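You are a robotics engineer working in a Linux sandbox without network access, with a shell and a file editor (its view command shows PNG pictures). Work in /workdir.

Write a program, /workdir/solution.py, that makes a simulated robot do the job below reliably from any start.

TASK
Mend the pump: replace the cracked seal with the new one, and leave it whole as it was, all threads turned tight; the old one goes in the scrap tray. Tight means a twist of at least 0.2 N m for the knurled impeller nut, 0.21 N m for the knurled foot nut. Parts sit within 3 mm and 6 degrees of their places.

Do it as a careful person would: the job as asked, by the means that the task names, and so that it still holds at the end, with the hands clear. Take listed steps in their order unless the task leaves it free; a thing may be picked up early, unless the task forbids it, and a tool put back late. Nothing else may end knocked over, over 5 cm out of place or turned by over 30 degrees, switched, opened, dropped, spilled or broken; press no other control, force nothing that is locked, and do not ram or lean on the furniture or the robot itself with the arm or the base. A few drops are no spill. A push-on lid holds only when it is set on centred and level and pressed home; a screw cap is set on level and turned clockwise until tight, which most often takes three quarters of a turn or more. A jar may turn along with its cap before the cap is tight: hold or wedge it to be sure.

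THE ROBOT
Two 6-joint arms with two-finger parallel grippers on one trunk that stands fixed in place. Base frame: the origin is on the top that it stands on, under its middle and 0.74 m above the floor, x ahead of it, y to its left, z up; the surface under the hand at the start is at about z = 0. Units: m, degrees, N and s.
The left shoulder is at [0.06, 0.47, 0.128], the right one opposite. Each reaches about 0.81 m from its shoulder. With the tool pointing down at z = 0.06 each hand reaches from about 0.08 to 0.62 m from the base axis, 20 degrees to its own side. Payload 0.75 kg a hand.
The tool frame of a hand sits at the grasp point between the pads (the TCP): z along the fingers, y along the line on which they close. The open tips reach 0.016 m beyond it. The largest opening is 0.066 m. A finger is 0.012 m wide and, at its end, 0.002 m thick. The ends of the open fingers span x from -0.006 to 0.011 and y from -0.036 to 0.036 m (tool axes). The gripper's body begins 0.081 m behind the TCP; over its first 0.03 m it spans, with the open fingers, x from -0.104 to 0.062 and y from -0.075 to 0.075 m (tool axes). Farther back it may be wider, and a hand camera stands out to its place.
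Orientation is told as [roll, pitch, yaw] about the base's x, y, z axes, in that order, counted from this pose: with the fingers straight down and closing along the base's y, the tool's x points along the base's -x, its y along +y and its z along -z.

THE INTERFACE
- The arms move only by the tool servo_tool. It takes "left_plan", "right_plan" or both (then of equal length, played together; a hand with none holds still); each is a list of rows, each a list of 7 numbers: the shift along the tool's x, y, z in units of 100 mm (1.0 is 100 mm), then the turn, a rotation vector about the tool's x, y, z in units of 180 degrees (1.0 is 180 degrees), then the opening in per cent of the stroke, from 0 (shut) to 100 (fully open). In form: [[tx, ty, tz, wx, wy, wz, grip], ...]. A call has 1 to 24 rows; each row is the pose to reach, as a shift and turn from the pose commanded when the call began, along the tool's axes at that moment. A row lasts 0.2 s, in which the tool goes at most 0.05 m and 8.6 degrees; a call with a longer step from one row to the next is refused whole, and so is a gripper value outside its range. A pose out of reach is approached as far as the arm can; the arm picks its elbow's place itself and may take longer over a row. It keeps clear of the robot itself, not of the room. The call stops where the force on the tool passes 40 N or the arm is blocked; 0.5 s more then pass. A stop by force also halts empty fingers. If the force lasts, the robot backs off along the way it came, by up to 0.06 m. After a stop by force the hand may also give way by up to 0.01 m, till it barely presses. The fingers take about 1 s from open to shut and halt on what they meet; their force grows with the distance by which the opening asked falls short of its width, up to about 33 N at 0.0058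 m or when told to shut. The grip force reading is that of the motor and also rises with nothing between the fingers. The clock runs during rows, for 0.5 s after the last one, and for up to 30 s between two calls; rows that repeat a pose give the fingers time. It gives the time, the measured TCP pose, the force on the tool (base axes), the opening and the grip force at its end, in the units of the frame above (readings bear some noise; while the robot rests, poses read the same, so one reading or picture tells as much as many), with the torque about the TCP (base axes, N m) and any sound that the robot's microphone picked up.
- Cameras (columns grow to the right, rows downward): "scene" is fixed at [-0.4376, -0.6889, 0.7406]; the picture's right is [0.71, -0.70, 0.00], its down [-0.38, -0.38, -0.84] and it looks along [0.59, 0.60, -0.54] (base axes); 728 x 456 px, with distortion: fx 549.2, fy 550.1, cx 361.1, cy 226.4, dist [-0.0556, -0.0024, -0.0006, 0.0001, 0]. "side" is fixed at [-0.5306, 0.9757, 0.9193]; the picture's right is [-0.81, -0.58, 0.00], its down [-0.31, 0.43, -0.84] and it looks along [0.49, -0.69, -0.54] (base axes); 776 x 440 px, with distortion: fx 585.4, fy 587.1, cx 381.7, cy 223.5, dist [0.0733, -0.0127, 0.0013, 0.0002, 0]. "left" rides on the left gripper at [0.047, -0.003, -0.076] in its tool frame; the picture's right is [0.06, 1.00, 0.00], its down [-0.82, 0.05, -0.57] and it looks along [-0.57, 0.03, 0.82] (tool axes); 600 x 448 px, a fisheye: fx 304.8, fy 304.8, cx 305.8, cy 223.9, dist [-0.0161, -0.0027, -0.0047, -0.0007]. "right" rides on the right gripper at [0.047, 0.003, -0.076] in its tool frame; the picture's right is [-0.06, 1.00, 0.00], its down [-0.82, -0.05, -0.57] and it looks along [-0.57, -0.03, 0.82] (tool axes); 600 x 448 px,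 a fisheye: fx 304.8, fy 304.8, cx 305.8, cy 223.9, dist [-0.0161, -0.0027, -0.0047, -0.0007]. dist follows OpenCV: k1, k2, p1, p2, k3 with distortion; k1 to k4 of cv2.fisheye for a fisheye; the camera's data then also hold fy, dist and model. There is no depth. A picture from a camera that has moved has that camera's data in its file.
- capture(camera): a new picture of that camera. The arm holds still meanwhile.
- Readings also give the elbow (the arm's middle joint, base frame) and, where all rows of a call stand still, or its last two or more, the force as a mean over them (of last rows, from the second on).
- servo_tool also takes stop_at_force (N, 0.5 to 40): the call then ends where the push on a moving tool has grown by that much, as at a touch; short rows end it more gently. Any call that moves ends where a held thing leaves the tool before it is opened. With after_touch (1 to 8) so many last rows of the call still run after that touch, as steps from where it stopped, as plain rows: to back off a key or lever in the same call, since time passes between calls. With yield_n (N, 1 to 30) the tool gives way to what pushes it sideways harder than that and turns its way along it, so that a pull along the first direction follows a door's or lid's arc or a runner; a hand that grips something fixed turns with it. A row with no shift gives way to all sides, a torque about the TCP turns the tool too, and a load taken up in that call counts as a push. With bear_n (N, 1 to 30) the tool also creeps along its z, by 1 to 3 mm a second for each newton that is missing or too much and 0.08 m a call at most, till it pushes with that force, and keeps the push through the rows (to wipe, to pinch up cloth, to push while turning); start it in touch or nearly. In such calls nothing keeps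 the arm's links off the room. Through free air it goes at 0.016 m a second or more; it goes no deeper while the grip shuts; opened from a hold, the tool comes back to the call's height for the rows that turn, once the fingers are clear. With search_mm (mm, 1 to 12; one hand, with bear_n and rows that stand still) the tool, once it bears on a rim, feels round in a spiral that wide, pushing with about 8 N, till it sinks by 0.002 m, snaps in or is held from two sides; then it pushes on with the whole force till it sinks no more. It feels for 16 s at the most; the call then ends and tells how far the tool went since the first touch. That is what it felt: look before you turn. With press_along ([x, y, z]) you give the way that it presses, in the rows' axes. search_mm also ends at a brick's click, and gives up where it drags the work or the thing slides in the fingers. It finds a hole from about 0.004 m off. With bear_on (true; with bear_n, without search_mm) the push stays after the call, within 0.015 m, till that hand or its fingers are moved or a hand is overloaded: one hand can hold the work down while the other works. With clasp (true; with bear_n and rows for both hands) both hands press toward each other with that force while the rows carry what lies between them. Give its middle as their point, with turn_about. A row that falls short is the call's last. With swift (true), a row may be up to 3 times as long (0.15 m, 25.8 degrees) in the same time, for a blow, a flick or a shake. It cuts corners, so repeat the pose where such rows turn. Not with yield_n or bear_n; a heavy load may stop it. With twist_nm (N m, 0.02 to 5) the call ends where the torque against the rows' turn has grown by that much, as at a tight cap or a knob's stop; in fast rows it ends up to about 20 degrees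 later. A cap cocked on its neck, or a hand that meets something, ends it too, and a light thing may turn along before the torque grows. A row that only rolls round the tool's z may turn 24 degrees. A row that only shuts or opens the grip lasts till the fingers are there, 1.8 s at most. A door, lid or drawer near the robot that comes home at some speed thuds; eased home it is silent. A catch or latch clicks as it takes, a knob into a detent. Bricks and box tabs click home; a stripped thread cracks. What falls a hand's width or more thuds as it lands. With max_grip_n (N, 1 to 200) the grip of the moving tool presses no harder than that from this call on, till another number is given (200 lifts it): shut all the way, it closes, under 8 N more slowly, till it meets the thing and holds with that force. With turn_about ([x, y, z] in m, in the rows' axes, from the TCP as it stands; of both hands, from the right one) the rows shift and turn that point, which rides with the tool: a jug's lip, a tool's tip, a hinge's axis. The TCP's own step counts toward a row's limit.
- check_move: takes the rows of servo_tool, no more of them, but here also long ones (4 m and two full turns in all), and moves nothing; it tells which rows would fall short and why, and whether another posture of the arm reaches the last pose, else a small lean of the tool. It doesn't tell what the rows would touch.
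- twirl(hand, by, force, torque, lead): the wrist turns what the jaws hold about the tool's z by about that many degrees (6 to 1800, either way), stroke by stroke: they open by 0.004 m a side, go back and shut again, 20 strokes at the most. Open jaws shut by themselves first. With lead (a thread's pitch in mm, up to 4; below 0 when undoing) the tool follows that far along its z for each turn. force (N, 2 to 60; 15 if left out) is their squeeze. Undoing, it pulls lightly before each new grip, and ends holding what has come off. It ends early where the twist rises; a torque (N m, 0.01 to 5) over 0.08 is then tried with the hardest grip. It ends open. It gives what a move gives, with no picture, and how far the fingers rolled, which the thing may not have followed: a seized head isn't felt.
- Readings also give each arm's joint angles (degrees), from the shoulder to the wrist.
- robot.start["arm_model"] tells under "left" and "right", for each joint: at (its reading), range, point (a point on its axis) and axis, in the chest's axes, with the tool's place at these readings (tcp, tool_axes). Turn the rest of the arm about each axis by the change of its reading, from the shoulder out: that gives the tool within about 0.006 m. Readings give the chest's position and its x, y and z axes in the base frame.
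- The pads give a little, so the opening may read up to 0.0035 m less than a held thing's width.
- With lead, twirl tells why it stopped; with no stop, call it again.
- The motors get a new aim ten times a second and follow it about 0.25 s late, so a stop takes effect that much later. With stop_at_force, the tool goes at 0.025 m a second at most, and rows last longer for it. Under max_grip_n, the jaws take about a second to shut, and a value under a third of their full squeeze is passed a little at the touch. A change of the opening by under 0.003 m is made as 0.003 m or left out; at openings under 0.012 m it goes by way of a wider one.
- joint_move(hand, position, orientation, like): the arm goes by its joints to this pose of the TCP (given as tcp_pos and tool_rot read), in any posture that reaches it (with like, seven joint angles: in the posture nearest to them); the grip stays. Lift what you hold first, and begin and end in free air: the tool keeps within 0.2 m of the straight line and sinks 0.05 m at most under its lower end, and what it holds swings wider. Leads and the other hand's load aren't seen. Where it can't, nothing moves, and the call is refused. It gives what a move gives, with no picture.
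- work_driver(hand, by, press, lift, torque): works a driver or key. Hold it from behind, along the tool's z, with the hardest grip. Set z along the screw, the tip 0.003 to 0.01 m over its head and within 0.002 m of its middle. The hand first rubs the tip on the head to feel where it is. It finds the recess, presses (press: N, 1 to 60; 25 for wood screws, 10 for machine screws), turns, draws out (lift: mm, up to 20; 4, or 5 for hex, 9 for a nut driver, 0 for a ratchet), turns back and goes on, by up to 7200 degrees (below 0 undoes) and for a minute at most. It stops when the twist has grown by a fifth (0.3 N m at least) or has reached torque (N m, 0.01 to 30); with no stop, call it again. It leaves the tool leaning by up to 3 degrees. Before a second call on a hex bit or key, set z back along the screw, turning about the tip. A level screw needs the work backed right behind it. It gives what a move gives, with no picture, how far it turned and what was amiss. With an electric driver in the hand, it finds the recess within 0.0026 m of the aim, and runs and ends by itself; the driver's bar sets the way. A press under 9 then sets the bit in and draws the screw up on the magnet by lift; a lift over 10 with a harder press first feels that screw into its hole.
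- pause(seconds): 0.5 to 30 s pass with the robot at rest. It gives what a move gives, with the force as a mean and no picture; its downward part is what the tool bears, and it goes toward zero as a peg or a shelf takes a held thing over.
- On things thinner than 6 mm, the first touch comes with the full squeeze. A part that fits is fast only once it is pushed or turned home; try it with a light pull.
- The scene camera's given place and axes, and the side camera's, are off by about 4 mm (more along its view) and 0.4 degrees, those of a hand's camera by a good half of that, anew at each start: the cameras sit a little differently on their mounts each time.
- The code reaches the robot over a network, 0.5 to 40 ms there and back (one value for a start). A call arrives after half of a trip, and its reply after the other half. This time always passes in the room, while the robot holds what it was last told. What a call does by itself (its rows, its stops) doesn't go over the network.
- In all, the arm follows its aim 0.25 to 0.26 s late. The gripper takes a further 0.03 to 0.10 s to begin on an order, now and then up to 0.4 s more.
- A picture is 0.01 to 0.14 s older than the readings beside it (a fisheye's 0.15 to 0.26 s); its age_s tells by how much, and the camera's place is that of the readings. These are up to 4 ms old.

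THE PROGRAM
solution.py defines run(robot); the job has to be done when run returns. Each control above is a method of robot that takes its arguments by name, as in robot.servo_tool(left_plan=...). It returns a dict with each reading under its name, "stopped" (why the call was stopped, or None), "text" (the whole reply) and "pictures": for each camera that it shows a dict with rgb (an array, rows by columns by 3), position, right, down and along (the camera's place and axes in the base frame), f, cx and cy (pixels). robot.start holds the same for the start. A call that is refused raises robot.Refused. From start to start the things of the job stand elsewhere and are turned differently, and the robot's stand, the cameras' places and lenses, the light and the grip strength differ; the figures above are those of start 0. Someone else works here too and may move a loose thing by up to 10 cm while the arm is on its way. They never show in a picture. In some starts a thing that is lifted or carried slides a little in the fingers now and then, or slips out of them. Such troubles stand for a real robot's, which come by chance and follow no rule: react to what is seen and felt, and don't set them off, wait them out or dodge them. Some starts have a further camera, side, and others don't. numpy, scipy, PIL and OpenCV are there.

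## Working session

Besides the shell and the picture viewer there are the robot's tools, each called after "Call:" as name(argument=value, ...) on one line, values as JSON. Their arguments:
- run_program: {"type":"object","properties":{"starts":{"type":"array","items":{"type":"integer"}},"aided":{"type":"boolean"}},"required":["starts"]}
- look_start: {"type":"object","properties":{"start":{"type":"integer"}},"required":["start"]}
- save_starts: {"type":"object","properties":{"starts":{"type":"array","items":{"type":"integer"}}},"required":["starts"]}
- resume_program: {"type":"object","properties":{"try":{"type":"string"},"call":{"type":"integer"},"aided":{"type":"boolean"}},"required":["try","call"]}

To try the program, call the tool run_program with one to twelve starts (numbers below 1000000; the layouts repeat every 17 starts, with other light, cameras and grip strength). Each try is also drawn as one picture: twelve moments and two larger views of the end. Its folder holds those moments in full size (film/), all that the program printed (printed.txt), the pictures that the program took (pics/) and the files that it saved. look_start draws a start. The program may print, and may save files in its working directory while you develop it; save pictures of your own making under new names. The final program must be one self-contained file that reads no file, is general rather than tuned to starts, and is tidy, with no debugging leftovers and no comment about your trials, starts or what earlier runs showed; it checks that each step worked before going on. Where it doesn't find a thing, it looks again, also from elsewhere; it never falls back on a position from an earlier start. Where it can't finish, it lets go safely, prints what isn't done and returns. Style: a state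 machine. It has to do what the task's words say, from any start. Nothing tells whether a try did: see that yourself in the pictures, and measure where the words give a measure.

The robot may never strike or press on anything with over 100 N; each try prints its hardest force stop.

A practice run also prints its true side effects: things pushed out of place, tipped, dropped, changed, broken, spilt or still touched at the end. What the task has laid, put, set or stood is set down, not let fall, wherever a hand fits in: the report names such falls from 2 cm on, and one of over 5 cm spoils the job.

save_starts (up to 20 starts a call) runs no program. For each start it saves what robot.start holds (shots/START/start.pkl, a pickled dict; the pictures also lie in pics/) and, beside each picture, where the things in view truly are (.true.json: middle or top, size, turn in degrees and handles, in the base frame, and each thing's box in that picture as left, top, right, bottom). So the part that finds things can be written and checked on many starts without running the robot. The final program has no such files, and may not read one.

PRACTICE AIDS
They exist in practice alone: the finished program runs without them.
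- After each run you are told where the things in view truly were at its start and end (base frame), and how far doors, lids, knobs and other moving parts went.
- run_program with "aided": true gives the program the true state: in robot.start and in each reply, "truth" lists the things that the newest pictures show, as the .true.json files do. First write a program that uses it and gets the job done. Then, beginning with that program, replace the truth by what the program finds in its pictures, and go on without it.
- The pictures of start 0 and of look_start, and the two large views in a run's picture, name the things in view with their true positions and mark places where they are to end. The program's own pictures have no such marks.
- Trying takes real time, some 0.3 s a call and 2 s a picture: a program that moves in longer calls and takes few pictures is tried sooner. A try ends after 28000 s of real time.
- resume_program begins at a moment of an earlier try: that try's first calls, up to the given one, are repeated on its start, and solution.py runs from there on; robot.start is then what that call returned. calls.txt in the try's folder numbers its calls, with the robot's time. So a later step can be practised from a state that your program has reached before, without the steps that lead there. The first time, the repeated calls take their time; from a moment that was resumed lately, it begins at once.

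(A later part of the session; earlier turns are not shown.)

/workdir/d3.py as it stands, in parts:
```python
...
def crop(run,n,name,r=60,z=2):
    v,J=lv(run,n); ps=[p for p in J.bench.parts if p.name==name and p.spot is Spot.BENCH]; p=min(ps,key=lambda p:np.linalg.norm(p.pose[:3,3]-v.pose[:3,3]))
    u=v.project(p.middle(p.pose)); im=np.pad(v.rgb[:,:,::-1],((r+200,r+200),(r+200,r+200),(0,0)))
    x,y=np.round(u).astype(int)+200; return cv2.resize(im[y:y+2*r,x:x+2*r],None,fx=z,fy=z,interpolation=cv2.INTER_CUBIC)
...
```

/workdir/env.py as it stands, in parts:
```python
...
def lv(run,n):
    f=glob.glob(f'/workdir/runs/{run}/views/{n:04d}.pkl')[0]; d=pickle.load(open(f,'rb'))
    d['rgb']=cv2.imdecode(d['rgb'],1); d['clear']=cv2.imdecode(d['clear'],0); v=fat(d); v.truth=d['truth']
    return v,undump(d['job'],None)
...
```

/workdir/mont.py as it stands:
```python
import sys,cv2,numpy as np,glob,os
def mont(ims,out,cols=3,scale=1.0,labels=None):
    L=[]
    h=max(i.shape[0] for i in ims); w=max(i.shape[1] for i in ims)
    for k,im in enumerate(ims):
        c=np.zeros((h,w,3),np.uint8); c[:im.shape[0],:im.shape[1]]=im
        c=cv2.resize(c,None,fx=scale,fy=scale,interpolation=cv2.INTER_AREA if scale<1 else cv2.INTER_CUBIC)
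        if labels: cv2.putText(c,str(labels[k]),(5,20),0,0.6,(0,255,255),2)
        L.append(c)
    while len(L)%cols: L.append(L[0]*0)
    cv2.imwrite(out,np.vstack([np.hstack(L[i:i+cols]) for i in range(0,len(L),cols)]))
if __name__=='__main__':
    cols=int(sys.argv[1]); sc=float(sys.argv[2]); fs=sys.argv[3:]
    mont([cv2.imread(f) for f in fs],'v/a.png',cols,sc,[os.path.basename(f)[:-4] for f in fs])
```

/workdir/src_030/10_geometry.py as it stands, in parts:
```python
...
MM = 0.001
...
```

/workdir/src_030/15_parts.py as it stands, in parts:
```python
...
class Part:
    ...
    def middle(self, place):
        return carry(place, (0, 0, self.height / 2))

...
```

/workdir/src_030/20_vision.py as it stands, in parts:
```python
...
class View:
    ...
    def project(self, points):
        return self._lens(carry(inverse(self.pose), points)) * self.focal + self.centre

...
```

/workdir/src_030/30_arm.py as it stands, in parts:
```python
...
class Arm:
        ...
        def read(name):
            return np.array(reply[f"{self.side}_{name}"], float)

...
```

Call:
run_program(starts=[90,92,93,94,95,96,97,98,99,100,101,102])

```text
start 90: the program ran to its end; ended at 1411 s after 1064 calls; force stops 0; side effects: none; picture: runs/031_start90/film.png
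truly, at the start (base frame, m): new seal middle [0.124, 0.033, 0.007], turned 28.0 degrees; suction plate middle [0.145, 0.15, 0.134], turned -90.0 degrees; strainer basket middle [0.145, 0.15, 0.15], turned -90.0 degrees; stud spacer middle [0.145, 0.216, 0.137], turned -90.0 degrees; stud spacer middle [0.145, 0.084, 0.137], turned -90.0 degrees; knurled foot nut middle [0.145, 0.216, 0.161], turned -90.0 degrees; knurled foot nut middle [0.145, 0.084, 0.161], turned -90.0 degrees; scrap tray top [0.22, -0.11, 0.008], turned -90.0 degrees; drainage pump leaflet middle [0.547, 0.376, 0.133], turned -97.0 degrees
truly, at the end (base frame, m): new seal middle [0.145, 0.15, 0.103], turned 26.0 degrees; suction plate middle [0.146, 0.15, 0.134], turned -90.0 degrees; strainer basket middle [0.144, 0.15, 0.15], turned -90.0 degrees; stud spacer middle [0.145, 0.217, 0.137], turned -89.0 degrees; stud spacer middle [0.144, 0.085, 0.137], turned -91.0 degrees; knurled foot nut middle [0.145, 0.216, 0.161], turned -47.0 degrees; knurled foot nut middle [0.145, 0.084, 0.161], turned -26.0 degrees; cracked seal middle [0.223, -0.073, 0.015], turned 55.0 degrees; scrap tray top [0.22, -0.11, 0.008], turned -90.0 degrees; drainage pump leaflet middle [0.547, 0.376, 0.133], turned -97.0 degrees
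scrap: the cracked seal does not come to rest where it should
impeller nut: tightened to 0.39 N m
foot nut: tightened to 0.35 N m
foot nut: tightened to 0.39 N m
UNDONE 0 troubles 1 t 1411 real 2046

start 92: the program ran to its end; ended at 1301 s after 1010 calls; force stops 0; side effects: none; picture: runs/031_start92/film.png
truly, at the start (base frame, m): new seal middle [0.245, -0.016, 0.007], turned 109.0 degrees; suction plate middle [0.145, 0.1, 0.134], turned -90.0 degrees; strainer basket middle [0.145, 0.1, 0.15], turned -90.0 degrees; stud spacer middle [0.145, 0.166, 0.137], turned -90.0 degrees; stud spacer middle [0.145, 0.034, 0.137], turned -90.0 degrees; knurled foot nut middle [0.145, 0.166, 0.161], turned -90.0 degrees; knurled foot nut middle [0.145, 0.034, 0.161], turned -90.0 degrees; scrap tray top [0.22, -0.16, 0.008], turned -90.0 degrees; drainage pump leaflet middle [0.431, 0.428, 0.133], turned -87.0 degrees; scrap tray middle [0.22, -0.16, 0.022], turned -90.0 degrees
truly, at the end (base frame, m): suction plate middle [0.145, 0.099, 0.134], turned -90.0 degrees; strainer basket middle [0.145, 0.099, 0.15], turned -90.0 degrees; stud spacer middle [0.145, 0.166, 0.137], turned -91.0 degrees; stud spacer middle [0.145, 0.034, 0.137], turned -116.0 degrees; knurled foot nut middle [0.145, 0.166, 0.161], turned -25.0 degrees; knurled foot nut middle [0.145, 0.034, 0.161], turned -26.0 degrees; cracked seal middle [0.224, -0.157, 0.015], turned 40.0 degrees; scrap tray top [0.22, -0.16, 0.008], turned -90.0 degrees; drainage pump leaflet middle [0.431, 0.428, 0.133], turned -87.0 degrees
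impeller nut: tightened to 0.34 N m
fit: the suction plate misses its pin
fit: the suction plate misses its pin
foot nut: tightened to 0.37 N m
foot nut: tightened to 0.33 N m
UNDONE 0 troubles 2 t 1301 real 1936

start 93: the program ran to its end; ended at 1425 s after 1064 calls; force stops 0; side effects: none; picture: runs/031_start93/film.png
truly, at the start (base frame, m): new seal middle [0.072, -0.084, 0.007], turned -12.0 degrees; suction plate middle [0.095, 0.1, 0.134], turned -90.0 degrees; strainer basket middle [0.095, 0.1, 0.15], turned -90.0 degrees; stud spacer middle [0.095, 0.166, 0.137], turned -90.0 degrees; stud spacer middle [0.095, 0.034, 0.137], turned -90.0 degrees; knurled foot nut middle [0.095, 0.166, 0.161], turned -90.0 degrees; knurled foot nut middle [0.095, 0.034, 0.161], turned -90.0 degrees; scrap tray top [0.17, -0.16, 0.008], turned -90.0 degrees; drainage pump leaflet middle [0.362, 0.467, 0.133], turned -109.0 degrees
truly, at the end (base frame, m): new seal middle [0.095, 0.099, 0.103], turned -13.0 degrees; suction plate middle [0.094, 0.1, 0.134], turned -90.0 degrees; strainer basket middle [0.094, 0.1, 0.15], turned -90.0 degrees; stud spacer middle [0.094, 0.167, 0.137], turned -90.0 degrees; knurled foot nut middle [0.095, 0.166, 0.161], turned -44.0 degrees; knurled foot nut middle [0.095, 0.034, 0.161], turned -42.0 degrees; cracked seal middle [0.173, -0.16, 0.015], turned 50.0 degrees; scrap tray top [0.17, -0.16, 0.008], turned -90.0 degrees; drainage pump leaflet middle [0.362, 0.467, 0.133], turned -109.0 degrees
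impeller nut: tightened to 0.34 N m
fetch: the foot nut is not where it was
fit: the spacer misses its pin
foot nut: tightened to 0.44 N m
foot nut: tightened to 0.35 N m
UNDONE 0 troubles 2 t 1425 real 2043

start 94: the program ran to its end; ended at 1373 s after 994 calls; force stops 0; side effects: none; picture: runs/031_start94/film.png
truly, at the start (base frame, m): new seal middle [0.091, 0.1, 0.007], turned 52.0 degrees; suction plate middle [0.145, 0.0, 0.134], turned -90.0 degrees; strainer basket middle [0.145, 0.0, 0.15], turned -90.0 degrees; stud spacer middle [0.145, 0.066, 0.137], turned -90.0 degrees; stud spacer middle [0.145, -0.066, 0.137], turned -90.0 degrees; knurled foot nut middle [0.145, 0.066, 0.161], turned -90.0 degrees; knurled foot nut middle [0.145, -0.066, 0.161], turned -90.0 degrees; scrap tray top [0.22, -0.26, 0.008], turned -90.0 degrees; scrap tray middle [0.22, -0.26, 0.022], turned -90.0 degrees; drainage pump leaflet middle [0.479, 0.178, 0.133], turned -97.0 degrees
truly, at the end (base frame, m): new seal middle [0.145, 0.0, 0.103], turned 47.0 degrees; suction plate middle [0.145, 0.001, 0.134], turned -90.0 degrees; strainer basket middle [0.145, 0.001, 0.15], turned -90.0 degrees; stud spacer middle [0.145, 0.067, 0.137], turned -91.0 degrees; stud spacer middle [0.145, -0.065, 0.137], turned -102.0 degrees; knurled foot nut middle [0.145, 0.066, 0.161], turned -42.0 degrees; knurled foot nut middle [0.145, -0.066, 0.161], turned 36.0 degrees; cracked seal middle [0.221, -0.259, 0.015], turned -116.0 degrees; scrap tray top [0.22, -0.26, 0.008], turned -90.0 degrees; scrap tray middle [0.22, -0.26, 0.022], turned -90.0 degrees; drainage pump leaflet middle [0.479, 0.178, 0.133], turned -97.0 degrees
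impeller nut: tightened to 0.34 N m
fetch: the spacer is not where it was
foot nut: tightened to 0.39 N m
foot nut: tightened to 0.35 N m
UNDONE 0 troubles 1 t 1373 real 1916

start 95: the program ran to its end; ended at 1333 s after 995 calls; force stops 0; side effects: none; picture: runs/031_start95/film.png
truly, at the start (base frame, m): new seal middle [0.119, -0.04, 0.007], turned -97.0 degrees; suction plate middle [0.145, 0.1, 0.134], turned -90.0 degrees; strainer basket middle [0.145, 0.1, 0.15], turned -90.0 degrees; stud spacer middle [0.145, 0.166, 0.137], turned -90.0 degrees; stud spacer middle [0.145, 0.034, 0.137], turned -90.0 degrees; knurled foot nut middle [0.145, 0.166, 0.161], turned -90.0 degrees; knurled foot nut middle [0.145, 0.034, 0.161], turned -90.0 degrees; scrap tray top [0.22, -0.16, 0.008], turned -90.0 degrees; drainage pump leaflet middle [0.535, 0.293, 0.133], turned -111.0 degrees; scrap tray middle [0.22, -0.16, 0.022], turned -90.0 degrees
truly, at the end (base frame, m): new seal middle [0.145, 0.1, 0.103], turned -96.0 degrees; suction plate middle [0.146, 0.1, 0.134], turned -90.0 degrees; strainer basket middle [0.146, 0.099, 0.15], turned -90.0 degrees; stud spacer middle [0.146, 0.166, 0.137], turned -91.0 degrees; stud spacer middle [0.146, 0.034, 0.137], turned -91.0 degrees; knurled foot nut middle [0.145, 0.166, 0.161], turned -144.0 degrees; knurled foot nut middle [0.145, 0.034, 0.161], turned -33.0 degrees; cracked seal middle [0.222, -0.162, 0.015], turned 41.0 degrees; scrap tray top [0.22, -0.16, 0.008], turned -90.0 degrees; drainage pump leaflet middle [0.535, 0.293, 0.133], turned -111.0 degrees
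impeller nut: tightened to 0.34 N m
foot nut: tightened to 0.41 N m
foot nut: tightened to 0.34 N m
UNDONE 0 troubles 0 t 1333 real 1903

start 96: the program ran to its end; ended at 1526 s after 1121 calls; force stops 0; side effects: none; picture: runs/031_start96/film.png
truly, at the start (base frame, m): new seal middle [0.082, -0.124, 0.007], turned -40.0 degrees; suction plate middle [0.145, 0.05, 0.134], turned -90.0 degrees; strainer basket middle [0.145, 0.05, 0.15], turned -90.0 degrees; stud spacer middle [0.145, 0.116, 0.137], turned -90.0 degrees; stud spacer middle [0.145, -0.016, 0.137], turned -90.0 degrees; knurled foot nut middle [0.145, 0.116, 0.161], turned -90.0 degrees; knurled foot nut middle [0.145, -0.016, 0.161], turned -90.0 degrees; scrap tray top [0.22, -0.21, 0.008], turned -90.0 degrees; scrap tray middle [0.22, -0.21, 0.022], turned -90.0 degrees; drainage pump leaflet middle [0.575, 0.233, 0.133], turned -106.0 degrees
truly, at the end (base frame, m): new seal middle [0.145, 0.049, 0.103], turned -40.0 degrees; suction plate middle [0.144, 0.049, 0.134], turned -90.0 degrees; strainer basket middle [0.145, 0.049, 0.15], turned -90.0 degrees; stud spacer middle [0.145, 0.115, 0.137], turned 101.0 degrees; stud spacer middle [0.146, -0.015, 0.137], turned -88.0 degrees; knurled foot nut middle [0.145, 0.116, 0.161], turned -25.0 degrees; knurled foot nut middle [0.145, -0.016, 0.161], turned 100.0 degrees; cracked seal middle [0.219, -0.21, 0.015], turned 38.0 degrees; scrap tray top [0.22, -0.21, 0.008], turned -90.0 degrees; scrap tray middle [0.22, -0.21, 0.022], turned -90.0 degrees; drainage pump leaflet middle [0.575, 0.233, 0.133], turned -106.0 degrees
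impeller nut: tightened to 0.39 N m
fetch: the spacer is not where it was
fetch: the spacer is not where it was
foot nut: tightened to 0.33 N m
screw_down: the foot nut does not catch its thread
screw_down: the foot nut does not catch its thread
foot nut: tightened to 0.36 N m
UNDONE 0 troubles 4 t 1526 real 2122

start 97: the program ran to its end; ended at 1475 s after 1065 calls; force stops 0; side effects: none; picture: runs/031_start97/film.png
truly, at the start (base frame, m): new seal middle [-0.005, -0.208, 0.007], turned -2.0 degrees; suction plate middle [0.145, 0.0, 0.134], turned -90.0 degrees; strainer basket middle [0.145, 0.0, 0.15], turned -90.0 degrees; stud spacer middle [0.145, 0.066, 0.137], turned -90.0 degrees; stud spacer middle [0.145, -0.066, 0.137], turned -90.0 degrees; knurled foot nut middle [0.145, 0.066, 0.161], turned -90.0 degrees; knurled foot nut middle [0.145, -0.066, 0.161], turned -90.0 degrees; scrap tray top [0.22, -0.26, 0.008], turned -90.0 degrees; scrap tray middle [0.22, -0.26, 0.022], turned -90.0 degrees; drainage pump leaflet middle [0.535, 0.171, 0.133], turned -90.0 degrees
truly, at the end (base frame, m): new seal middle [0.145, -0.001, 0.103], turned -5.0 degrees; suction plate middle [0.145, 0.001, 0.134], turned -90.0 degrees; strainer basket middle [0.145, 0.0, 0.15], turned -91.0 degrees; stud spacer middle [0.145, 0.067, 0.137], turned -90.0 degrees; stud spacer middle [0.145, -0.066, 0.137], turned -89.0 degrees; knurled foot nut middle [0.145, 0.066, 0.161], turned -31.0 degrees; knurled foot nut middle [0.145, -0.066, 0.161], turned -36.0 degrees; cracked seal middle [0.222, -0.258, 0.015], turned -116.0 degrees; scrap tray top [0.22, -0.26, 0.008], turned -90.0 degrees; scrap tray middle [0.22, -0.26,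 0.022], turned -90.0 degrees
fetch: the new seal is not where it was
fit: the new seal misses its pin
impeller nut: tightened to 0.35 N m
foot nut: tightened to 0.36 N m
foot nut: tightened to 0.39 N m
UNDONE 0 troubles 2 t 1475 real 2157

start 98: the program ran to its end; ended at 1278 s after 982 calls; force stops 0; side effects: none; picture: runs/031_start98/film.png
truly, at the start (base frame, m): new seal middle [0.156, -0.009, 0.007], turned -29.0 degrees; suction plate middle [0.145, 0.1, 0.134], turned -90.0 degrees; strainer basket middle [0.145, 0.1, 0.15], turned -90.0 degrees; stud spacer middle [0.145, 0.166, 0.137], turned -90.0 degrees; stud spacer middle [0.145, 0.034, 0.137], turned -90.0 degrees; knurled foot nut middle [0.145, 0.166, 0.161], turned -90.0 degrees; knurled foot nut middle [0.145, 0.034, 0.161], turned -90.0 degrees; scrap tray top [0.22, -0.16, 0.008], turned -90.0 degrees; drainage pump leaflet middle [0.512, 0.357, 0.133], turned -92.0 degrees; scrap tray middle [0.22, -0.16, 0.022], turned -90.0 degrees
truly, at the end (base frame, m): new seal middle [0.145, 0.1, 0.103], turned -34.0 degrees; suction plate middle [0.146, 0.101, 0.134], turned -90.0 degrees; strainer basket middle [0.145, 0.1, 0.15], turned -90.0 degrees; stud spacer middle [0.145, 0.167, 0.137], turned -92.0 degrees; stud spacer middle [0.145, 0.035, 0.137], turned -90.0 degrees; knurled foot nut middle [0.145, 0.166, 0.161], turned -44.0 degrees; knurled foot nut middle [0.145, 0.034, 0.161], turned 161.0 degrees; cracked seal middle [0.221, -0.161, 0.015], turned 40.0 degrees; scrap tray top [0.22, -0.16, 0.008], turned -90.0 degrees; drainage pump leaflet middle [0.512, 0.357, 0.133], turned -92.0 degrees
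impeller nut: tightened to 0.38 N m
foot nut: tightened to 0.40 N m
foot nut: tightened to 0.37 N m
UNDONE 0 troubles 0 t 1278 real 1826

start 99: the program ran to its end; ended at 862 s after 512 calls; force stops 0; side effects: none; picture: runs/031_start99/film.png
truly, at the start (base frame, m): new seal middle [0.048, 0.132, 0.007], turned -8.0 degrees; suction plate middle [0.145, 0.1, 0.134], turned -90.0 degrees; strainer basket middle [0.145, 0.1, 0.15], turned -90.0 degrees; stud spacer middle [0.145, 0.166, 0.137], turned -90.0 degrees; stud spacer middle [0.145, 0.034, 0.137], turned -90.0 degrees; knurled foot nut middle [0.145, 0.166, 0.161], turned -90.0 degrees; knurled foot nut middle [0.145, 0.034, 0.161], turned -90.0 degrees; scrap tray top [0.22, -0.16, 0.008], turned -90.0 degrees; drainage pump leaflet middle [0.408, 0.295, 0.133], turned -96.0 degrees; scrap tray middle [0.22, -0.16, 0.022], turned -90.0 degrees
truly, at the end (base frame, m): new seal middle [0.048, 0.132, 0.007], turned -8.0 degrees; open impeller middle [0.145, 0.1, 0.122], turned -90.0 degrees; suction plate middle [0.066, 0.269, 0.01], turned -26.0 degrees; strainer basket middle [0.217, 0.272, 0.02], turned -51.0 degrees; stud spacer middle [0.276, 0.482, 0.007], turned 17.0 degrees; stud spacer middle [0.257, 0.171, 0.007], turned -3.0 degrees; knurled foot nut middle [-0.023, 0.179, 0.013], turned 152.0 degrees; knurled foot nut middle [0.11, -0.06, 0.013], turned -150.0 degrees; knurled impeller nut middle [0.287, 0.116, 0.013], turned -136.0 degrees; scrap tray top [0.22, -0.16, 0.008], turned -90.0 degrees; drainage pump leaflet middle [0.41, 0.295, 0.133], turned -96.0 degrees
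park: stopped in row 5 (left hand): the held thing left the tool; the commanded pose is now the measured one
search: the impeller nut is nowhere to be seen
UNDONE 9 troubles 1 t 862 real 1313

start 100: the program ran to its end; ended at 1471 s after 1061 calls; force stops 0; side effects: none; picture: runs/031_start100/film.png
truly, at the start (base frame, m): new seal middle [0.006, -0.195, 0.007], turned 39.0 degrees; suction plate middle [0.145, 0.1, 0.134], turned -90.0 degrees; strainer basket middle [0.145, 0.1, 0.15], turned -90.0 degrees; stud spacer middle [0.145, 0.166, 0.137], turned -90.0 degrees; stud spacer middle [0.145, 0.034, 0.137], turned -90.0 degrees; knurled foot nut middle [0.145, 0.166, 0.161], turned -90.0 degrees; knurled foot nut middle [0.145, 0.034, 0.161], turned -90.0 degrees; scrap tray top [0.175, -0.111, 0.008], turned 70.0 degrees; drainage pump leaflet middle [0.381, 0.384, 0.133], turned -69.0 degrees
truly, at the end (base frame, m): new seal middle [0.145, 0.1, 0.103], turned -145.0 degrees; suction plate middle [0.144, 0.099, 0.134], turned -90.0 degrees; strainer basket middle [0.145, 0.1, 0.15], turned -90.0 degrees; stud spacer middle [0.146, 0.166, 0.137], turned -92.0 degrees; stud spacer middle [0.145, 0.034, 0.137], turned -91.0 degrees; knurled foot nut middle [0.145, 0.166, 0.161], turned 132.0 degrees; knurled foot nut middle [0.145, 0.034, 0.161], turned -32.0 degrees; cracked seal middle [0.165, -0.093, 0.015], turned 145.0 degrees; scrap tray top [0.175, -0.111, 0.008], turned 70.0 degrees; drainage pump leaflet middle [0.381, 0.384, 0.133], turned -69.0 degrees
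impeller nut: tightened to 0.36 N m
fetch: the strainer is not where it was
foot nut: tightened to 0.34 N m
foot nut: tightened to 0.37 N m
UNDONE 0 troubles 1 t 1471 real 2060

start 101: the program ran to its end; ended at 1445 s after 1079 calls; force stops 0; side effects: none; picture: runs/031_start101/film.png
truly, at the start (base frame, m): new seal middle [0.119, -0.145, 0.007], turned 159.0 degrees; suction plate middle [0.145, 0.05, 0.134], turned -90.0 degrees; strainer basket middle [0.145, 0.05, 0.15], turned -90.0 degrees; stud spacer middle [0.145, 0.116, 0.137], turned -90.0 degrees; stud spacer middle [0.145, -0.016, 0.137], turned -90.0 degrees; knurled foot nut middle [0.145, 0.116, 0.161], turned -90.0 degrees; knurled foot nut middle [0.145, -0.016, 0.161], turned -90.0 degrees; scrap tray top [0.22, -0.21, 0.008], turned -90.0 degrees; scrap tray middle [0.22, -0.21, 0.022], turned -90.0 degrees; drainage pump leaflet middle [0.443, 0.346, 0.133], turned -100.0 degrees
truly, at the end (base frame, m): new seal middle [0.145, 0.049, 0.103], turned 158.0 degrees; suction plate middle [0.145, 0.05, 0.134], turned -90.0 degrees; strainer basket middle [0.145, 0.05, 0.15], turned -90.0 degrees; stud spacer middle [0.145, 0.116, 0.137], turned -90.0 degrees; stud spacer middle [0.145, -0.016, 0.137], turned -88.0 degrees; knurled foot nut middle [0.145, 0.116, 0.161], turned -24.0 degrees; knurled foot nut middle [0.145, -0.016, 0.161], turned -40.0 degrees; cracked seal middle [0.223, -0.21, 0.015], turned 34.0 degrees; scrap tray top [0.22, -0.21, 0.008], turned -90.0 degrees; drainage pump leaflet middle [0.443, 0.346, 0.133], turned -100.0 degrees; scrap tray middle [0.22, -0.21, 0.022], turned -90.0 degrees
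impeller nut: tightened to 0.35 N m
fetch: the spacer is not where it was
foot nut: tightened to 0.37 N m
foot nut: tightened to 0.50 N m
UNDONE 0 troubles 1 t 1445 real 2127

start 102: the program ran to its end; ended at 1312 s after 955 calls; force stops 0; side effects: none; picture: runs/031_start102/film.png
truly, at the start (base frame, m): new seal middle [0.129, -0.019, 0.007], turned -75.0 degrees; suction plate middle [0.095, 0.1, 0.134], turned -90.0 degrees; strainer basket middle [0.095, 0.1, 0.15], turned -90.0 degrees; stud spacer middle [0.095, 0.166, 0.137], turned -90.0 degrees; stud spacer middle [0.095, 0.034, 0.137], turned -90.0 degrees; knurled foot nut middle [0.095, 0.166, 0.161], turned -90.0 degrees; knurled foot nut middle [0.095, 0.034, 0.161], turned -90.0 degrees; scrap tray top [0.06, -0.172, 0.008], turned 178.0 degrees; drainage pump leaflet middle [0.334, 0.3, 0.133], turned -96.0 degrees
truly, at the end (base frame, m): new seal middle [0.095, 0.1, 0.103], turned -75.0 degrees; open impeller middle [0.095, 0.099, 0.122], turned -102.0 degrees; suction plate middle [0.036, 0.262, 0.01], turned -124.0 degrees; strainer basket middle [0.155, 0.281, 0.02], turned 58.0 degrees; stud spacer middle [-0.044, 0.181, 0.007], turned -118.0 degrees; stud spacer middle [0.365, -0.001, 0.007], turned -153.0 degrees; knurled foot nut middle [-0.046, 0.32, 0.013], turned 143.0 degrees; knurled foot nut middle [-0.043, 0.131, 0.013], turned 40.0 degrees; knurled impeller nut middle [0.117, -0.029, 0.007], turned 13.0 degrees; cracked seal middle [0.059, -0.173, 0.015], turned 73.0 degrees; scrap tray top [0.06, -0.172, 0.008], turned 178.0 degrees; drainage pump leaflet middle [0.334, 0.3, 0.133], turned -96.0 degrees
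park: the left arm has no free way to [0.34  0.    0.077]
fit: stopped in row 5 (left hand): the held thing left the tool; the commanded pose is now the measured one
fit: stopped in row 4 (left hand): the held thing left the tool; the commanded pose is now the measured one
fetch: the spacer is not where it was
fetch: the impeller nut is not where it was
fetch: the impeller nut is not where it was
UNDONE 7 troubles 6 t 1312 real 1906
```

```bash
cd /workdir; awk '/PARK impeller nut/{f=1} f' runs/031_start99/log.txt | cut -c1-130 | head -70
```

```text
 359    545 == PARK impeller nut [898s]
 361    548    !! servo_tool heard: thud
 361    548    !! servo_tool stopped in row 5 (left hand): the held thing left the tool; the commanded pose is now the measured on
 361    548 PRINT park: stopped in row 5 (left hand): the held thing left the tool; the commanded pose is now the measured one
 361    548 == RECOVER impeller nut [902s]
 364    552     push -0.8 0.6 4.6 0.0 -0.0 -0.1 z 251.6 F [-0.6  0.7 -7.4]
 364    552 == SEARCH impeller nut [904s]
 368    558   look left [160. 275. 157.] rolled 1 tilt 1
 372    570   look left [295. 271. 147.] rolled 97 tilt 1
 378    583   look left [ 71. 145. 153.] rolled -94 tilt 0
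 378    583     find impeller nut 378 [ 48. 132.  23.] 180 0.99 0.98 clutter 0.50
 383    600   look left [ 54. 118. 183.] rolled 152 tilt 0
 387    604   look left [146.  80. 249.] rolled 154 tilt 0
 392    615   look left [195.  84. 188.] rolled -47 tilt 0
 398    627   look left [128. 331. 187.] rolled 52 tilt 16
 402    636   look left [354. 219. 234.] rolled 1 tilt 0
 406    642   look left [361. 333. 226.] rolled 98 tilt 15
 410    649   look left [147.  89. 244.] rolled -94 tilt 1
 415    660   look left [360. 187. 239.] rolled 154 tilt 16
 419    667   look left [175.  84. 190.] rolled -47 tilt 1
 423    676   look left [377. 377. 235.] rolled 49 tilt 1
 427    681   look left [226. 473. 194.] rolled 1 tilt 1
 431    692   look left [341. 144. 218.] rolled 96 tilt 14
 436    702   look left [345. 230. 188.] rolled -95 tilt 15
 441    716   look left [172. 104. 247.] rolled 154 tilt 0
 446    727   look left [-41. 125. 144.] rolled -47 tilt 1
 452    738   look left [257. 129. 149.] rolled 49 tilt 0
 456    748   look left [372. 314. 236.] rolled 1 tilt 1
 460    754   look left [353. 212. 226.] rolled 97 tilt 15
 465    762   look left [-76. 362. 145.] rolled -96 tilt 15
 471    773   look left [379. 394. 195.] rolled 154 tilt 15
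 477    783   look left [371. 226. 221.] rolled -48 tilt 15
 481    789   look left [324. 214. 194.] rolled 53 tilt 31
 485    796   look left [147.  79. 204.] rolled 1 tilt 0
 485    796     find impeller nut 485 [ 56. 132.  23.] 180 0.83 0.76 clutter 0.52
 489    805   look left [ 71. 132. 182.] rolled 93 tilt 0
 493    811   look left [355. 358. 203.] rolled 102 tilt 30
 497    820   look left [358. 171. 230.] rolled -94 tilt 1
 502    830   look left [172. 105. 243.] rolled 153 tilt 0
 507    842   look left [301.  64. 143.] rolled -47 tilt 15
 511    853   look left [164.  48. 196.] rolled 49 tilt 1
 511    853 PRINT search: the impeller nut is nowhere to be seen
 511    853 == GIVE_UP impeller nut [1306s]
 511    853 == WITHDRAW impeller nut [1306s]
 512    862 PRINT UNDONE 9 troubles 1 t 862 real 1313
```

```bash
cd /workdir && awk '/CHECK impeller \[/{f=1} f' runs/031_start102/log.txt | grep -v -E "push|settle" | cut -c1-130 | head -170
```

```text
 597    798 == CHECK impeller [1229s]
 601    801   look left [100.  93. 182.] rolled -3 tilt 4
 601    801     fit ['BODY'] sup 0.90/0.88 n 293 0.1 0.1 -0.1 0.0 0.0 0.0
 601    801     fit ['IMPELLER'] sup 0.86/0.83 n 136 0.2 -0.6 -0.1 -0.5 0.3 -0.0
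 601    801 == FETCH impeller nut [1235s]
 606    807   look left [261.  17.  67.] rolled 79 tilt 0
 606    807     fit ['IMPELLER_NUT'] sup 0.63/0.55 n 123 -0.7 -0.8 -1.1 -0.1 -0.1 -0.0
 609    810   look left [261.  17.  40.] rolled 79 tilt 0
 609    810     fit ['IMPELLER_NUT'] sup 0.69/0.61 n 124 -0.1 -0.3 -1.0 -0.0 -0.1 -0.0
 612    814     shut w 24.7 z 19.2 grip 33.0 [ 0.2 -1.4 -0.2]
 613    815 == FIT impeller nut [1253s]
 614    817    !! servo_tool heard: thud
 614    817    !! servo_tool stopped in row 4 (left hand): the held thing left the tool; the commanded pose is now the measured on
 614    817 PRINT fit: stopped in row 4 (left hand): the held thing left the tool; the commanded pose is now the measured one
 614    817 == RECOVER impeller nut [1256s]
 617    820 == SEARCH impeller nut [1259s]
 621    826   look left [264.  53. 186.] rolled 1 tilt 1
 621    826     find impeller nut 621 [329.  94.  13.] 90 0.79 0.78 clutter 0.50
 627    840   look right [274. -58. 137.] rolled 98 tilt 2
 632    854   look left [ 90.  86. 267.] rolled -95 tilt 2
 637    861   look left [147. 140. 191.] rolled -48 tilt 0
 641    872   look left [137.  32. 217.] rolled 49 tilt 15
 645    880   look left [281. 201. 232.] rolled 2 tilt 0
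 650    888   look left [250. 128. 198.] rolled -94 tilt 1
 650    888     find impeller nut 650 [322.  93.  13.] 90 0.86 0.86 clutter 0.50
 655    896   look left [287. 228. 192.] rolled -51 tilt 30
 660    905   look right [142. -98. 140.] rolled -44 tilt 2
 664    917   look right [382.  -9. 128.] rolled 53 tilt 31
 664    917     find impeller nut 664 [399.  31.  13.] 90 0.44 0.38 clutter 0.00
 668    927   look right [365. -14. 163.] rolled 3 tilt 15
 668    927     find impeller nut 668 [400.  31.  13.] 90 0.63 0.61 clutter 0.00
 668    927 == FETCH impeller nut [1418s]
 673    934   look right [401.  26.  71.] rolled -80 tilt 40
 673    934     fit ['IMPELLER_NUT'] sup 0.56/0.52 n 121 -2.7 2.8 -0.9 0.1 0.0 4.0
 678    940   look right [311. -59. 137.] rolled 4 tilt 15
 678    940     find spacer 678 [369.  -4.   7.] 0 0.83 0.81 clutter 0.00
 683    951   look right [343. -15.  84.] rolled 95 tilt 15
 683    951     find spacer 683 [369.  -6.   8.] 0 0.78 0.77 clutter 0.00
 683    951 PRINT fetch: the spacer is not where it was
 683    951 == RECOVER impeller nut [1449s]
 685    954 == FETCH impeller nut [1452s]
 690    959   look right [399.  27.  71.] rolled 114 tilt 20
 690    959     fit ['IMPELLER_NUT'] sup 0.33/0.28 n 107 4.2 -1.8 -1.7 0.0 0.0 1.3
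 690    959     fit ['IMPELLER_NUT'] sup 0.34/0.29 n 108 4.4 -1.9 -0.9 0.0 0.0 -0.6
 690    959     fit ['IMPELLER_NUT'] sup 0.42/0.38 n 93 4.6 -2.5 -2.1 -4.0 -2.0 1.5
 693    962   look right [404.  25.  43.] rolled 111 tilt 20
 693    962     fit ['IMPELLER_NUT'] sup 0.48/0.43 n 107 -0.2 -0.3 -1.8 -0.2 -0.1 -2.7
 700    969     shut w 24.5 z 27.0 grip 33.1 [-6.4 -7.5 -1.3]
 701    970 == PARK impeller nut [1469s]
 707    982   look right [194. -75.  73.] rolled -130 tilt 20
 707    982     fit ['IMPELLER_NUT'] sup 0.56/0.53 n 97 0.9 -0.8 1.4 -0.1 2.7 0.0
 707    982     fit ['IMPELLER_NUT'] sup 0.68/0.64 n 105 -0.0 -0.5 3.7 -0.4 3.6 0.0
 707    982     hold [-4.4 -0.8 11.6] tilt 107.1
 717    992   look right [195. -66.  74.] rolled -133 tilt 19
 717    992     fit ['IMPELLER_NUT'] sup 0.65/0.51 n 108 -2.9 -0.6 -2.3 0.1 -0.1 -0.1
 717    992 == FETCH impeller nut [1501s]
 725   1010   look left [205. -60.  73.] rolled 95 tilt 40
 725   1010     fit ['IMPELLER_NUT'] sup 0.53/0.52 n 125 5.0 3.0 -0.7 0.1 -0.1 1.0
 728   1012   look left [210. -57.  47.] rolled 98 tilt 40
 728   1012     fit ['IMPELLER_NUT'] sup 0.53/0.43 n 124 -1.1 -1.1 -2.1 0.1 -0.2 -1.5
 735   1019     shut w 24.1 z 26.8 grip 32.6 [-4.9  8.  -0.2]
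 736   1020 == PARK impeller nut [1530s]
 741   1028   look left [127. -32.  66.] rolled -51 tilt 36
 741   1028     fit ['IMPELLER_NUT'] sup 0.48/0.40 n 109 -0.6 -1.3 1.6 -0.0 -1.1 -0.0
 741   1028     fit ['IMPELLER_NUT'] sup 0.82/0.72 n 122 -3.6 -0.1 8.7 0.0 0.4 0.0
 741   1028     hold [-8.  -0.1 25.3] tilt 49.7
 757   1043   look left [127. -38.  66.] rolled -51 tilt 36
 757   1043     fit ['IMPELLER_NUT'] sup 0.65/0.61 n 117 1.9 1.5 -1.3 0.0 -0.0 -0.0
 757   1043 == FETCH impeller nut [1568s]
 761   1047   look left [119. -32.  58.] rolled -54 tilt 10
 761   1047     fit ['IMPELLER_NUT'] sup 0.64/0.59 n 122 3.6 -1.9 -3.7 -0.0 -0.0 0.0
 764   1050   look left [129. -34.  39.] rolled -53 tilt 9
 764   1050     fit ['IMPELLER_NUT'] sup 0.73/0.67 n 121 0.5 -0.2 -1.3 -0.1 -0.2 0.0
 771   1058     shut w 24.1 z 16.0 grip 33.4 [-0.4  1.6  0.8]
 772   1058 == PARK impeller nut [1587s]
 775   1060   look left [125. -28.  64.] rolled -54 tilt 11
 775   1060     fit ['IMPELLER_NUT'] sup 0.59/0.52 n 116 0.8 -0.4 -0.8 -0.2 -1.1 -0.0
 775   1060     fit ['IMPELLER_NUT'] sup 0.70/0.61 n 110 0.2 -0.3 -1.0 -0.1 -9.3 -0.0
 775   1060     hold [ 1.6 -0.4 21.2] tilt 10.7
 788   1074   look left [125. -30.  59.] rolled -53 tilt 11
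 788   1074     fit ['IMPELLER_NUT'] sup 0.62/0.58 n 121 1.1 -0.7 -4.5 -0.0 -0.1 0.0
 788   1074 == FETCH impeller nut [1611s]
 792   1081   look left [128. -33.  69.] rolled 119 tilt 40
 792   1081     fit ['IMPELLER_NUT'] sup 0.67/0.59 n 123 -2.0 0.1 1.8 -0.0 0.1 0.0
 792   1081 == FETCH impeller nut [1621s]
 798   1090   look left [118. -31.  67.] rolled -46 tilt 10
 798   1090     fit ['IMPELLER_NUT'] sup 0.62/0.58 n 122 4.6 -0.7 -3.9 0.0 0.0 0.0
 801   1093   look left [125. -31.  36.] rolled -45 tilt 10
 801   1093     fit ['IMPELLER_NUT'] sup 0.65/0.57 n 121 0.7 -0.2 -2.3 0.0 -0.1 -0.0
 808   1100     shut w 23.6 z 15.9 grip 32.7 [-1.8  3.3  7.1]
 809   1102 == PARK impeller nut [1644s]
 812   1104   look left [125. -30.  54.] rolled -54 tilt 11
 812   1104     fit ['IMPELLER_NUT'] sup 0.53/0.47 n 114 0.4 -0.5 -1.0 -0.1 -1.0 -0.0
 812   1104     fit ['IMPELLER_NUT'] sup 0.60/0.55 n 112 0.4 -0.5 -1.5 0.3 -4.4 0.0
 812   1104     hold [ 0.7 -0.5 20. ] tilt 10.8
 825   1117   look left [125. -34.  59.] rolled -54 tilt 10
 825   1117     fit ['IMPELLER_NUT'] sup 0.64/0.62 n 121 1.6 1.9 -3.1 -0.0 -0.1 0.0
 825   1117 == FETCH impeller nut [1668s]
 829   1121   look left [131. -29.  64.] rolled -65 tilt 40
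 829   1121     fit ['IMPELLER_NUT'] sup 0.65/0.63 n 103 -3.4 0.5 -8.2 0.0 -0.1 0.0
 829   1121 == FETCH impeller nut [1673s]
 833   1125   look left [120. -34.  61.] rolled -46 tilt 10
 833   1125     fit ['IMPELLER_NUT'] sup 0.56/0.55 n 121 2.8 -1.0 -4.3 0.0 -0.0 0.0
 836   1128   look left [128. -33.  38.] rolled -45 tilt 9
 836   1128     fit ['IMPELLER_NUT'] sup 0.67/0.64 n 121 0.6 -0.3 -3.5 0.0 -0.0 -0.0
 839   1132     shut w 24.7 z 16.7 grip 33.1 [-2.9  9.6  0.3]
 840   1133 == PARK impeller nut [1686s]
 843   1135   look left [123. -33.  62.] rolled -54 tilt 10
 843   1135     fit ['IMPELLER_NUT'] sup 0.68/0.66 n 120 0.9 -0.2 -1.3 0.0 -0.6 -0.0
 843   1135     fit ['IMPELLER_NUT'] sup 0.67/0.61 n 119 -2.4 0.1 3.1 -0.1 -4.3 -0.0
 843   1135     hold [ 2.5 -0.2 18.7] tilt 10.6
 855   1148   look left [128. -37.  59.] rolled -54 tilt 10
 855   1148     fit ['IMPELLER_NUT'] sup 0.59/0.56 n 120 0.7 1.2 -3.7 0.0 -0.0 0.0
 855   1148 == FETCH impeller nut [1709s]
 859   1152   look left [133. -31.  63.] rolled -65 tilt 40
 859   1152     fit ['IMPELLER_NUT'] sup 0.60/0.55 n 103 -3.0 0.7 -10.6 -0.0 -0.0 0.0
 859   1152     fit ['IMPELLER_NUT'] sup 0.60/0.55 n 103 -3.0 0.6 -10.4 -0.0 -0.0 0.0
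 859   1152     fit ['IMPELLER_NUT'] sup 0.71/0.67 n 98 -3.7 0.7 -10.9 -0.1 5.5 0.0
 859   1152 PRINT fetch: the impeller nut is not where it was
 859   1152 == RECOVER impeller nut [1714s]
 861   1154 == SEARCH impeller nut [1716s]
 865   1160   look left [119.   7. 190.] rolled 1 tilt 0
 865   1160     find impeller nut 865 [120. -32.   7.] 0 0.79 0.74 clutter 0.00
 871   1173   look left [127. -15. 130.] rolled 152 tilt 15
 871   1173     find impeller nut 871 [121. -33.   7.] 0 0.61 0.56 clutter 0.00
 871   1173 == FETCH impeller nut [1746s]
 878   1185   look left [126. -33.  68.] rolled -36 tilt 10
 878   1185     fit ['IMPELLER_NUT'] sup 0.55/0.54 n 121 1.1 -0.1 -6.2 0.0 0.0 0.0
 878   1185 == FETCH impeller nut [1758s]
 885   1196   look right [132. -32.  61.] rolled 55 tilt 40
 885   1196     fit ['IMPELLER_NUT'] sup 0.62/0.56 n 103 -2.1 0.6 -9.5 0.0 0.0 0.0
 885   1196     fit ['IMPELLER_NUT'] sup 0.62/0.56 n 103 -2.1 0.6 -9.5 0.0 0.0 0.0
 885   1196     fit ['IMPELLER_NUT'] sup 0.71/0.66 n 97 -2.7 0.3 -10.1 -1.9 4.9 0.0
 885   1196 PRINT fetch: the impeller nut is not where it was
 885   1196 == RECOVER impeller nut [1770s]
 887   1199 == SEARCH impeller nut [1772s]
 892   1205   look right [  95. -155.  160.] rolled 5 tilt 0
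 892   1205     find impeller nut 892 [121. -29.   7.] 0 0.83 0.75 clutter 0.00
 896   1215   look right [103. -57. 124.] rolled 97 tilt 15
 900   1219   look right [ 41. -25. 188.] rolled 98 tilt 15
 900   1219     find impeller nut 900 [122. -32.   7.] 0 0.83 0.72 clutter 0.00
 904   1230   look right [137. -33. 170.] rolled -88 tilt 0
 904   1230     find impeller nut 904 [120. -31.   7.] 0 0.66 0.54 clutter 0.00
 904   1230 == FETCH impeller nut [1817s]
 910   1244   look left [126. -33.  68.] rolled -36 tilt 10
 910   1244     fit ['IMPELLER_NUT'] sup 0.54/0.52 n 121 2.0 -1.6 -6.0 -0.0 -0.0 0.0
 910   1244 == FETCH impeller nut [1830s]
 916   1252   look left [126. -32.  75.] rolled 114 tilt 40
 916   1252     fit ['IMPELLER_NUT'] sup 0.69/0.65 n 121 -0.2 -0.0 -2.0 -0.0 -0.1 0.0
 916   1252 == FETCH impeller nut [1840s]
 922   1261   look left [125. -34.  67.] rolled -36 tilt 10
 922   1261     fit ['IMPELLER_NUT'] sup 0.57/0.53 n 121 -0.4 -1.1 -6.4 -0.0 -0.1 0.0
 922   1261 == FETCH impeller nut [1850s]
 928   1270   look left [127. -33.  73.] rolled 115 tilt 40
 928   1270     fit ['IMPELLER_NUT'] sup 0.66/0.57 n 122 -0.7 -0.0 -2.2 -0.0 -0.0 0.0
 928   1270 == FETCH impeller nut [1860s]
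 934   1278   look left [126. -34.  68.] rolled -36 tilt 10
 934   1278     fit ['IMPELLER_NUT'] sup 0.60/0.54 n 121 -0.5 -0.6 -5.4 0.1 -0.0 0.0
 934   1278 == FETCH impeller nut [1870s]
 940   1287   look left [128. -32.  74.] rolled 114 tilt 40
 940   1287     fit ['IMPELLER_NUT'] sup 0.67/0.57 n 122 -0.9 -0.4 -2.4 0.0 -0.1 0.0
 940   1287 == FETCH impeller nut [1880s]
 946   1295   look left [125. -33.  68.] rolled -35 tilt 10
 946   1295     fit ['IMPELLER_NUT'] sup 0.54/0.47 n 121 -0.9 -1.1 -5.6 -0.1 -0.0 0.0
 946   1295 == FETCH impeller nut [1890s]
 952   1304   look left [127. -32.  75.] rolled 114 tilt 40
 952   1304     fit ['IMPELLER_NUT'] sup 0.68/0.60 n 121 -0.6 -0.2 -2.4 -0.0 -0.2 0.0
 952   1304 == FETCH impeller nut [1900s]
 952   1304 == GIVE_UP impeller nut [1900s]
 952   1304 == WITHDRAW impeller nut [1900s]
```

```bash
cd /workdir && cat > crop.py <<'E'
exec(open('env.py').read())
# usage: crop.py "[(run,n,(x,y,z)|None)]" cols half zoom  -> crops round a point (default: the job's part)
items=eval(sys.argv[1]); cols=int(sys.argv[2]); h=int(sys.argv[3]); z=float(sys.argv[4]); ims=[]
for run,n,p in items:
    v,j=lv(run,n); p=j.part.middle(j.part.pose) if p is None else np.array(p)*MM
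    c=v.project(p); im=cv2.getRectSubPix(np.ascontiguousarray(v.rgb[:,:,::-1]),(2*h,2*h),tuple(map(float,c))); ims.append(cv2.resize(im,None,fx=z,fy=z,interpolation=cv2.INTER_CUBIC))
mont(ims,'v/a.png',cols,1.0,[i[1] for i in items])
E
python3 crop.py "[('031_start99',n,(293,116,13)) for n in (372,392,415,431,452,460,497,507)]+[('031_start102',n,None) for n in (673,690,693,717,725,728,757,761,764,788,792,859,865,885,916,946)]" 6 60 2.5; sed -n 1,8p runs/031_start99/log.txt >/dev/null; grep FOUND runs/031_start99/log.txt runs/031_start102/log.txt
```

```text
runs/031_start99/log.txt:  72    105   FOUND pump (array([147.5,  99.1,  -0.5]), np.float64(-0.6))
runs/031_start99/log.txt:  72    105   FOUND tray (array([ 222.8, -162.2,    0. ]), np.float64(89.5))
runs/031_start99/log.txt:  72    105   FOUND leaflet (array([410.2, 291.6,   0. ]), np.float64(-96.9))
runs/031_start99/log.txt:  72    105   FOUND seal (array([147.5,  99.1,  -0.5]), np.float64(-0.6))
runs/031_start102/log.txt:  72    106   FOUND pump (array([99.7, 97.9,  0.1]), np.float64(-0.5))
runs/031_start102/log.txt:  72    106   FOUND tray (array([  61.8, -170.4,    0. ]), np.float64(177.9))
runs/031_start102/log.txt:  72    106   FOUND leaflet (array([338.4, 299. ,   0. ]), np.float64(-96.2))
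runs/031_start102/log.txt:  72    106   FOUND seal (array([99.7, 97.9,  0.1]), np.float64(-0.5))
```

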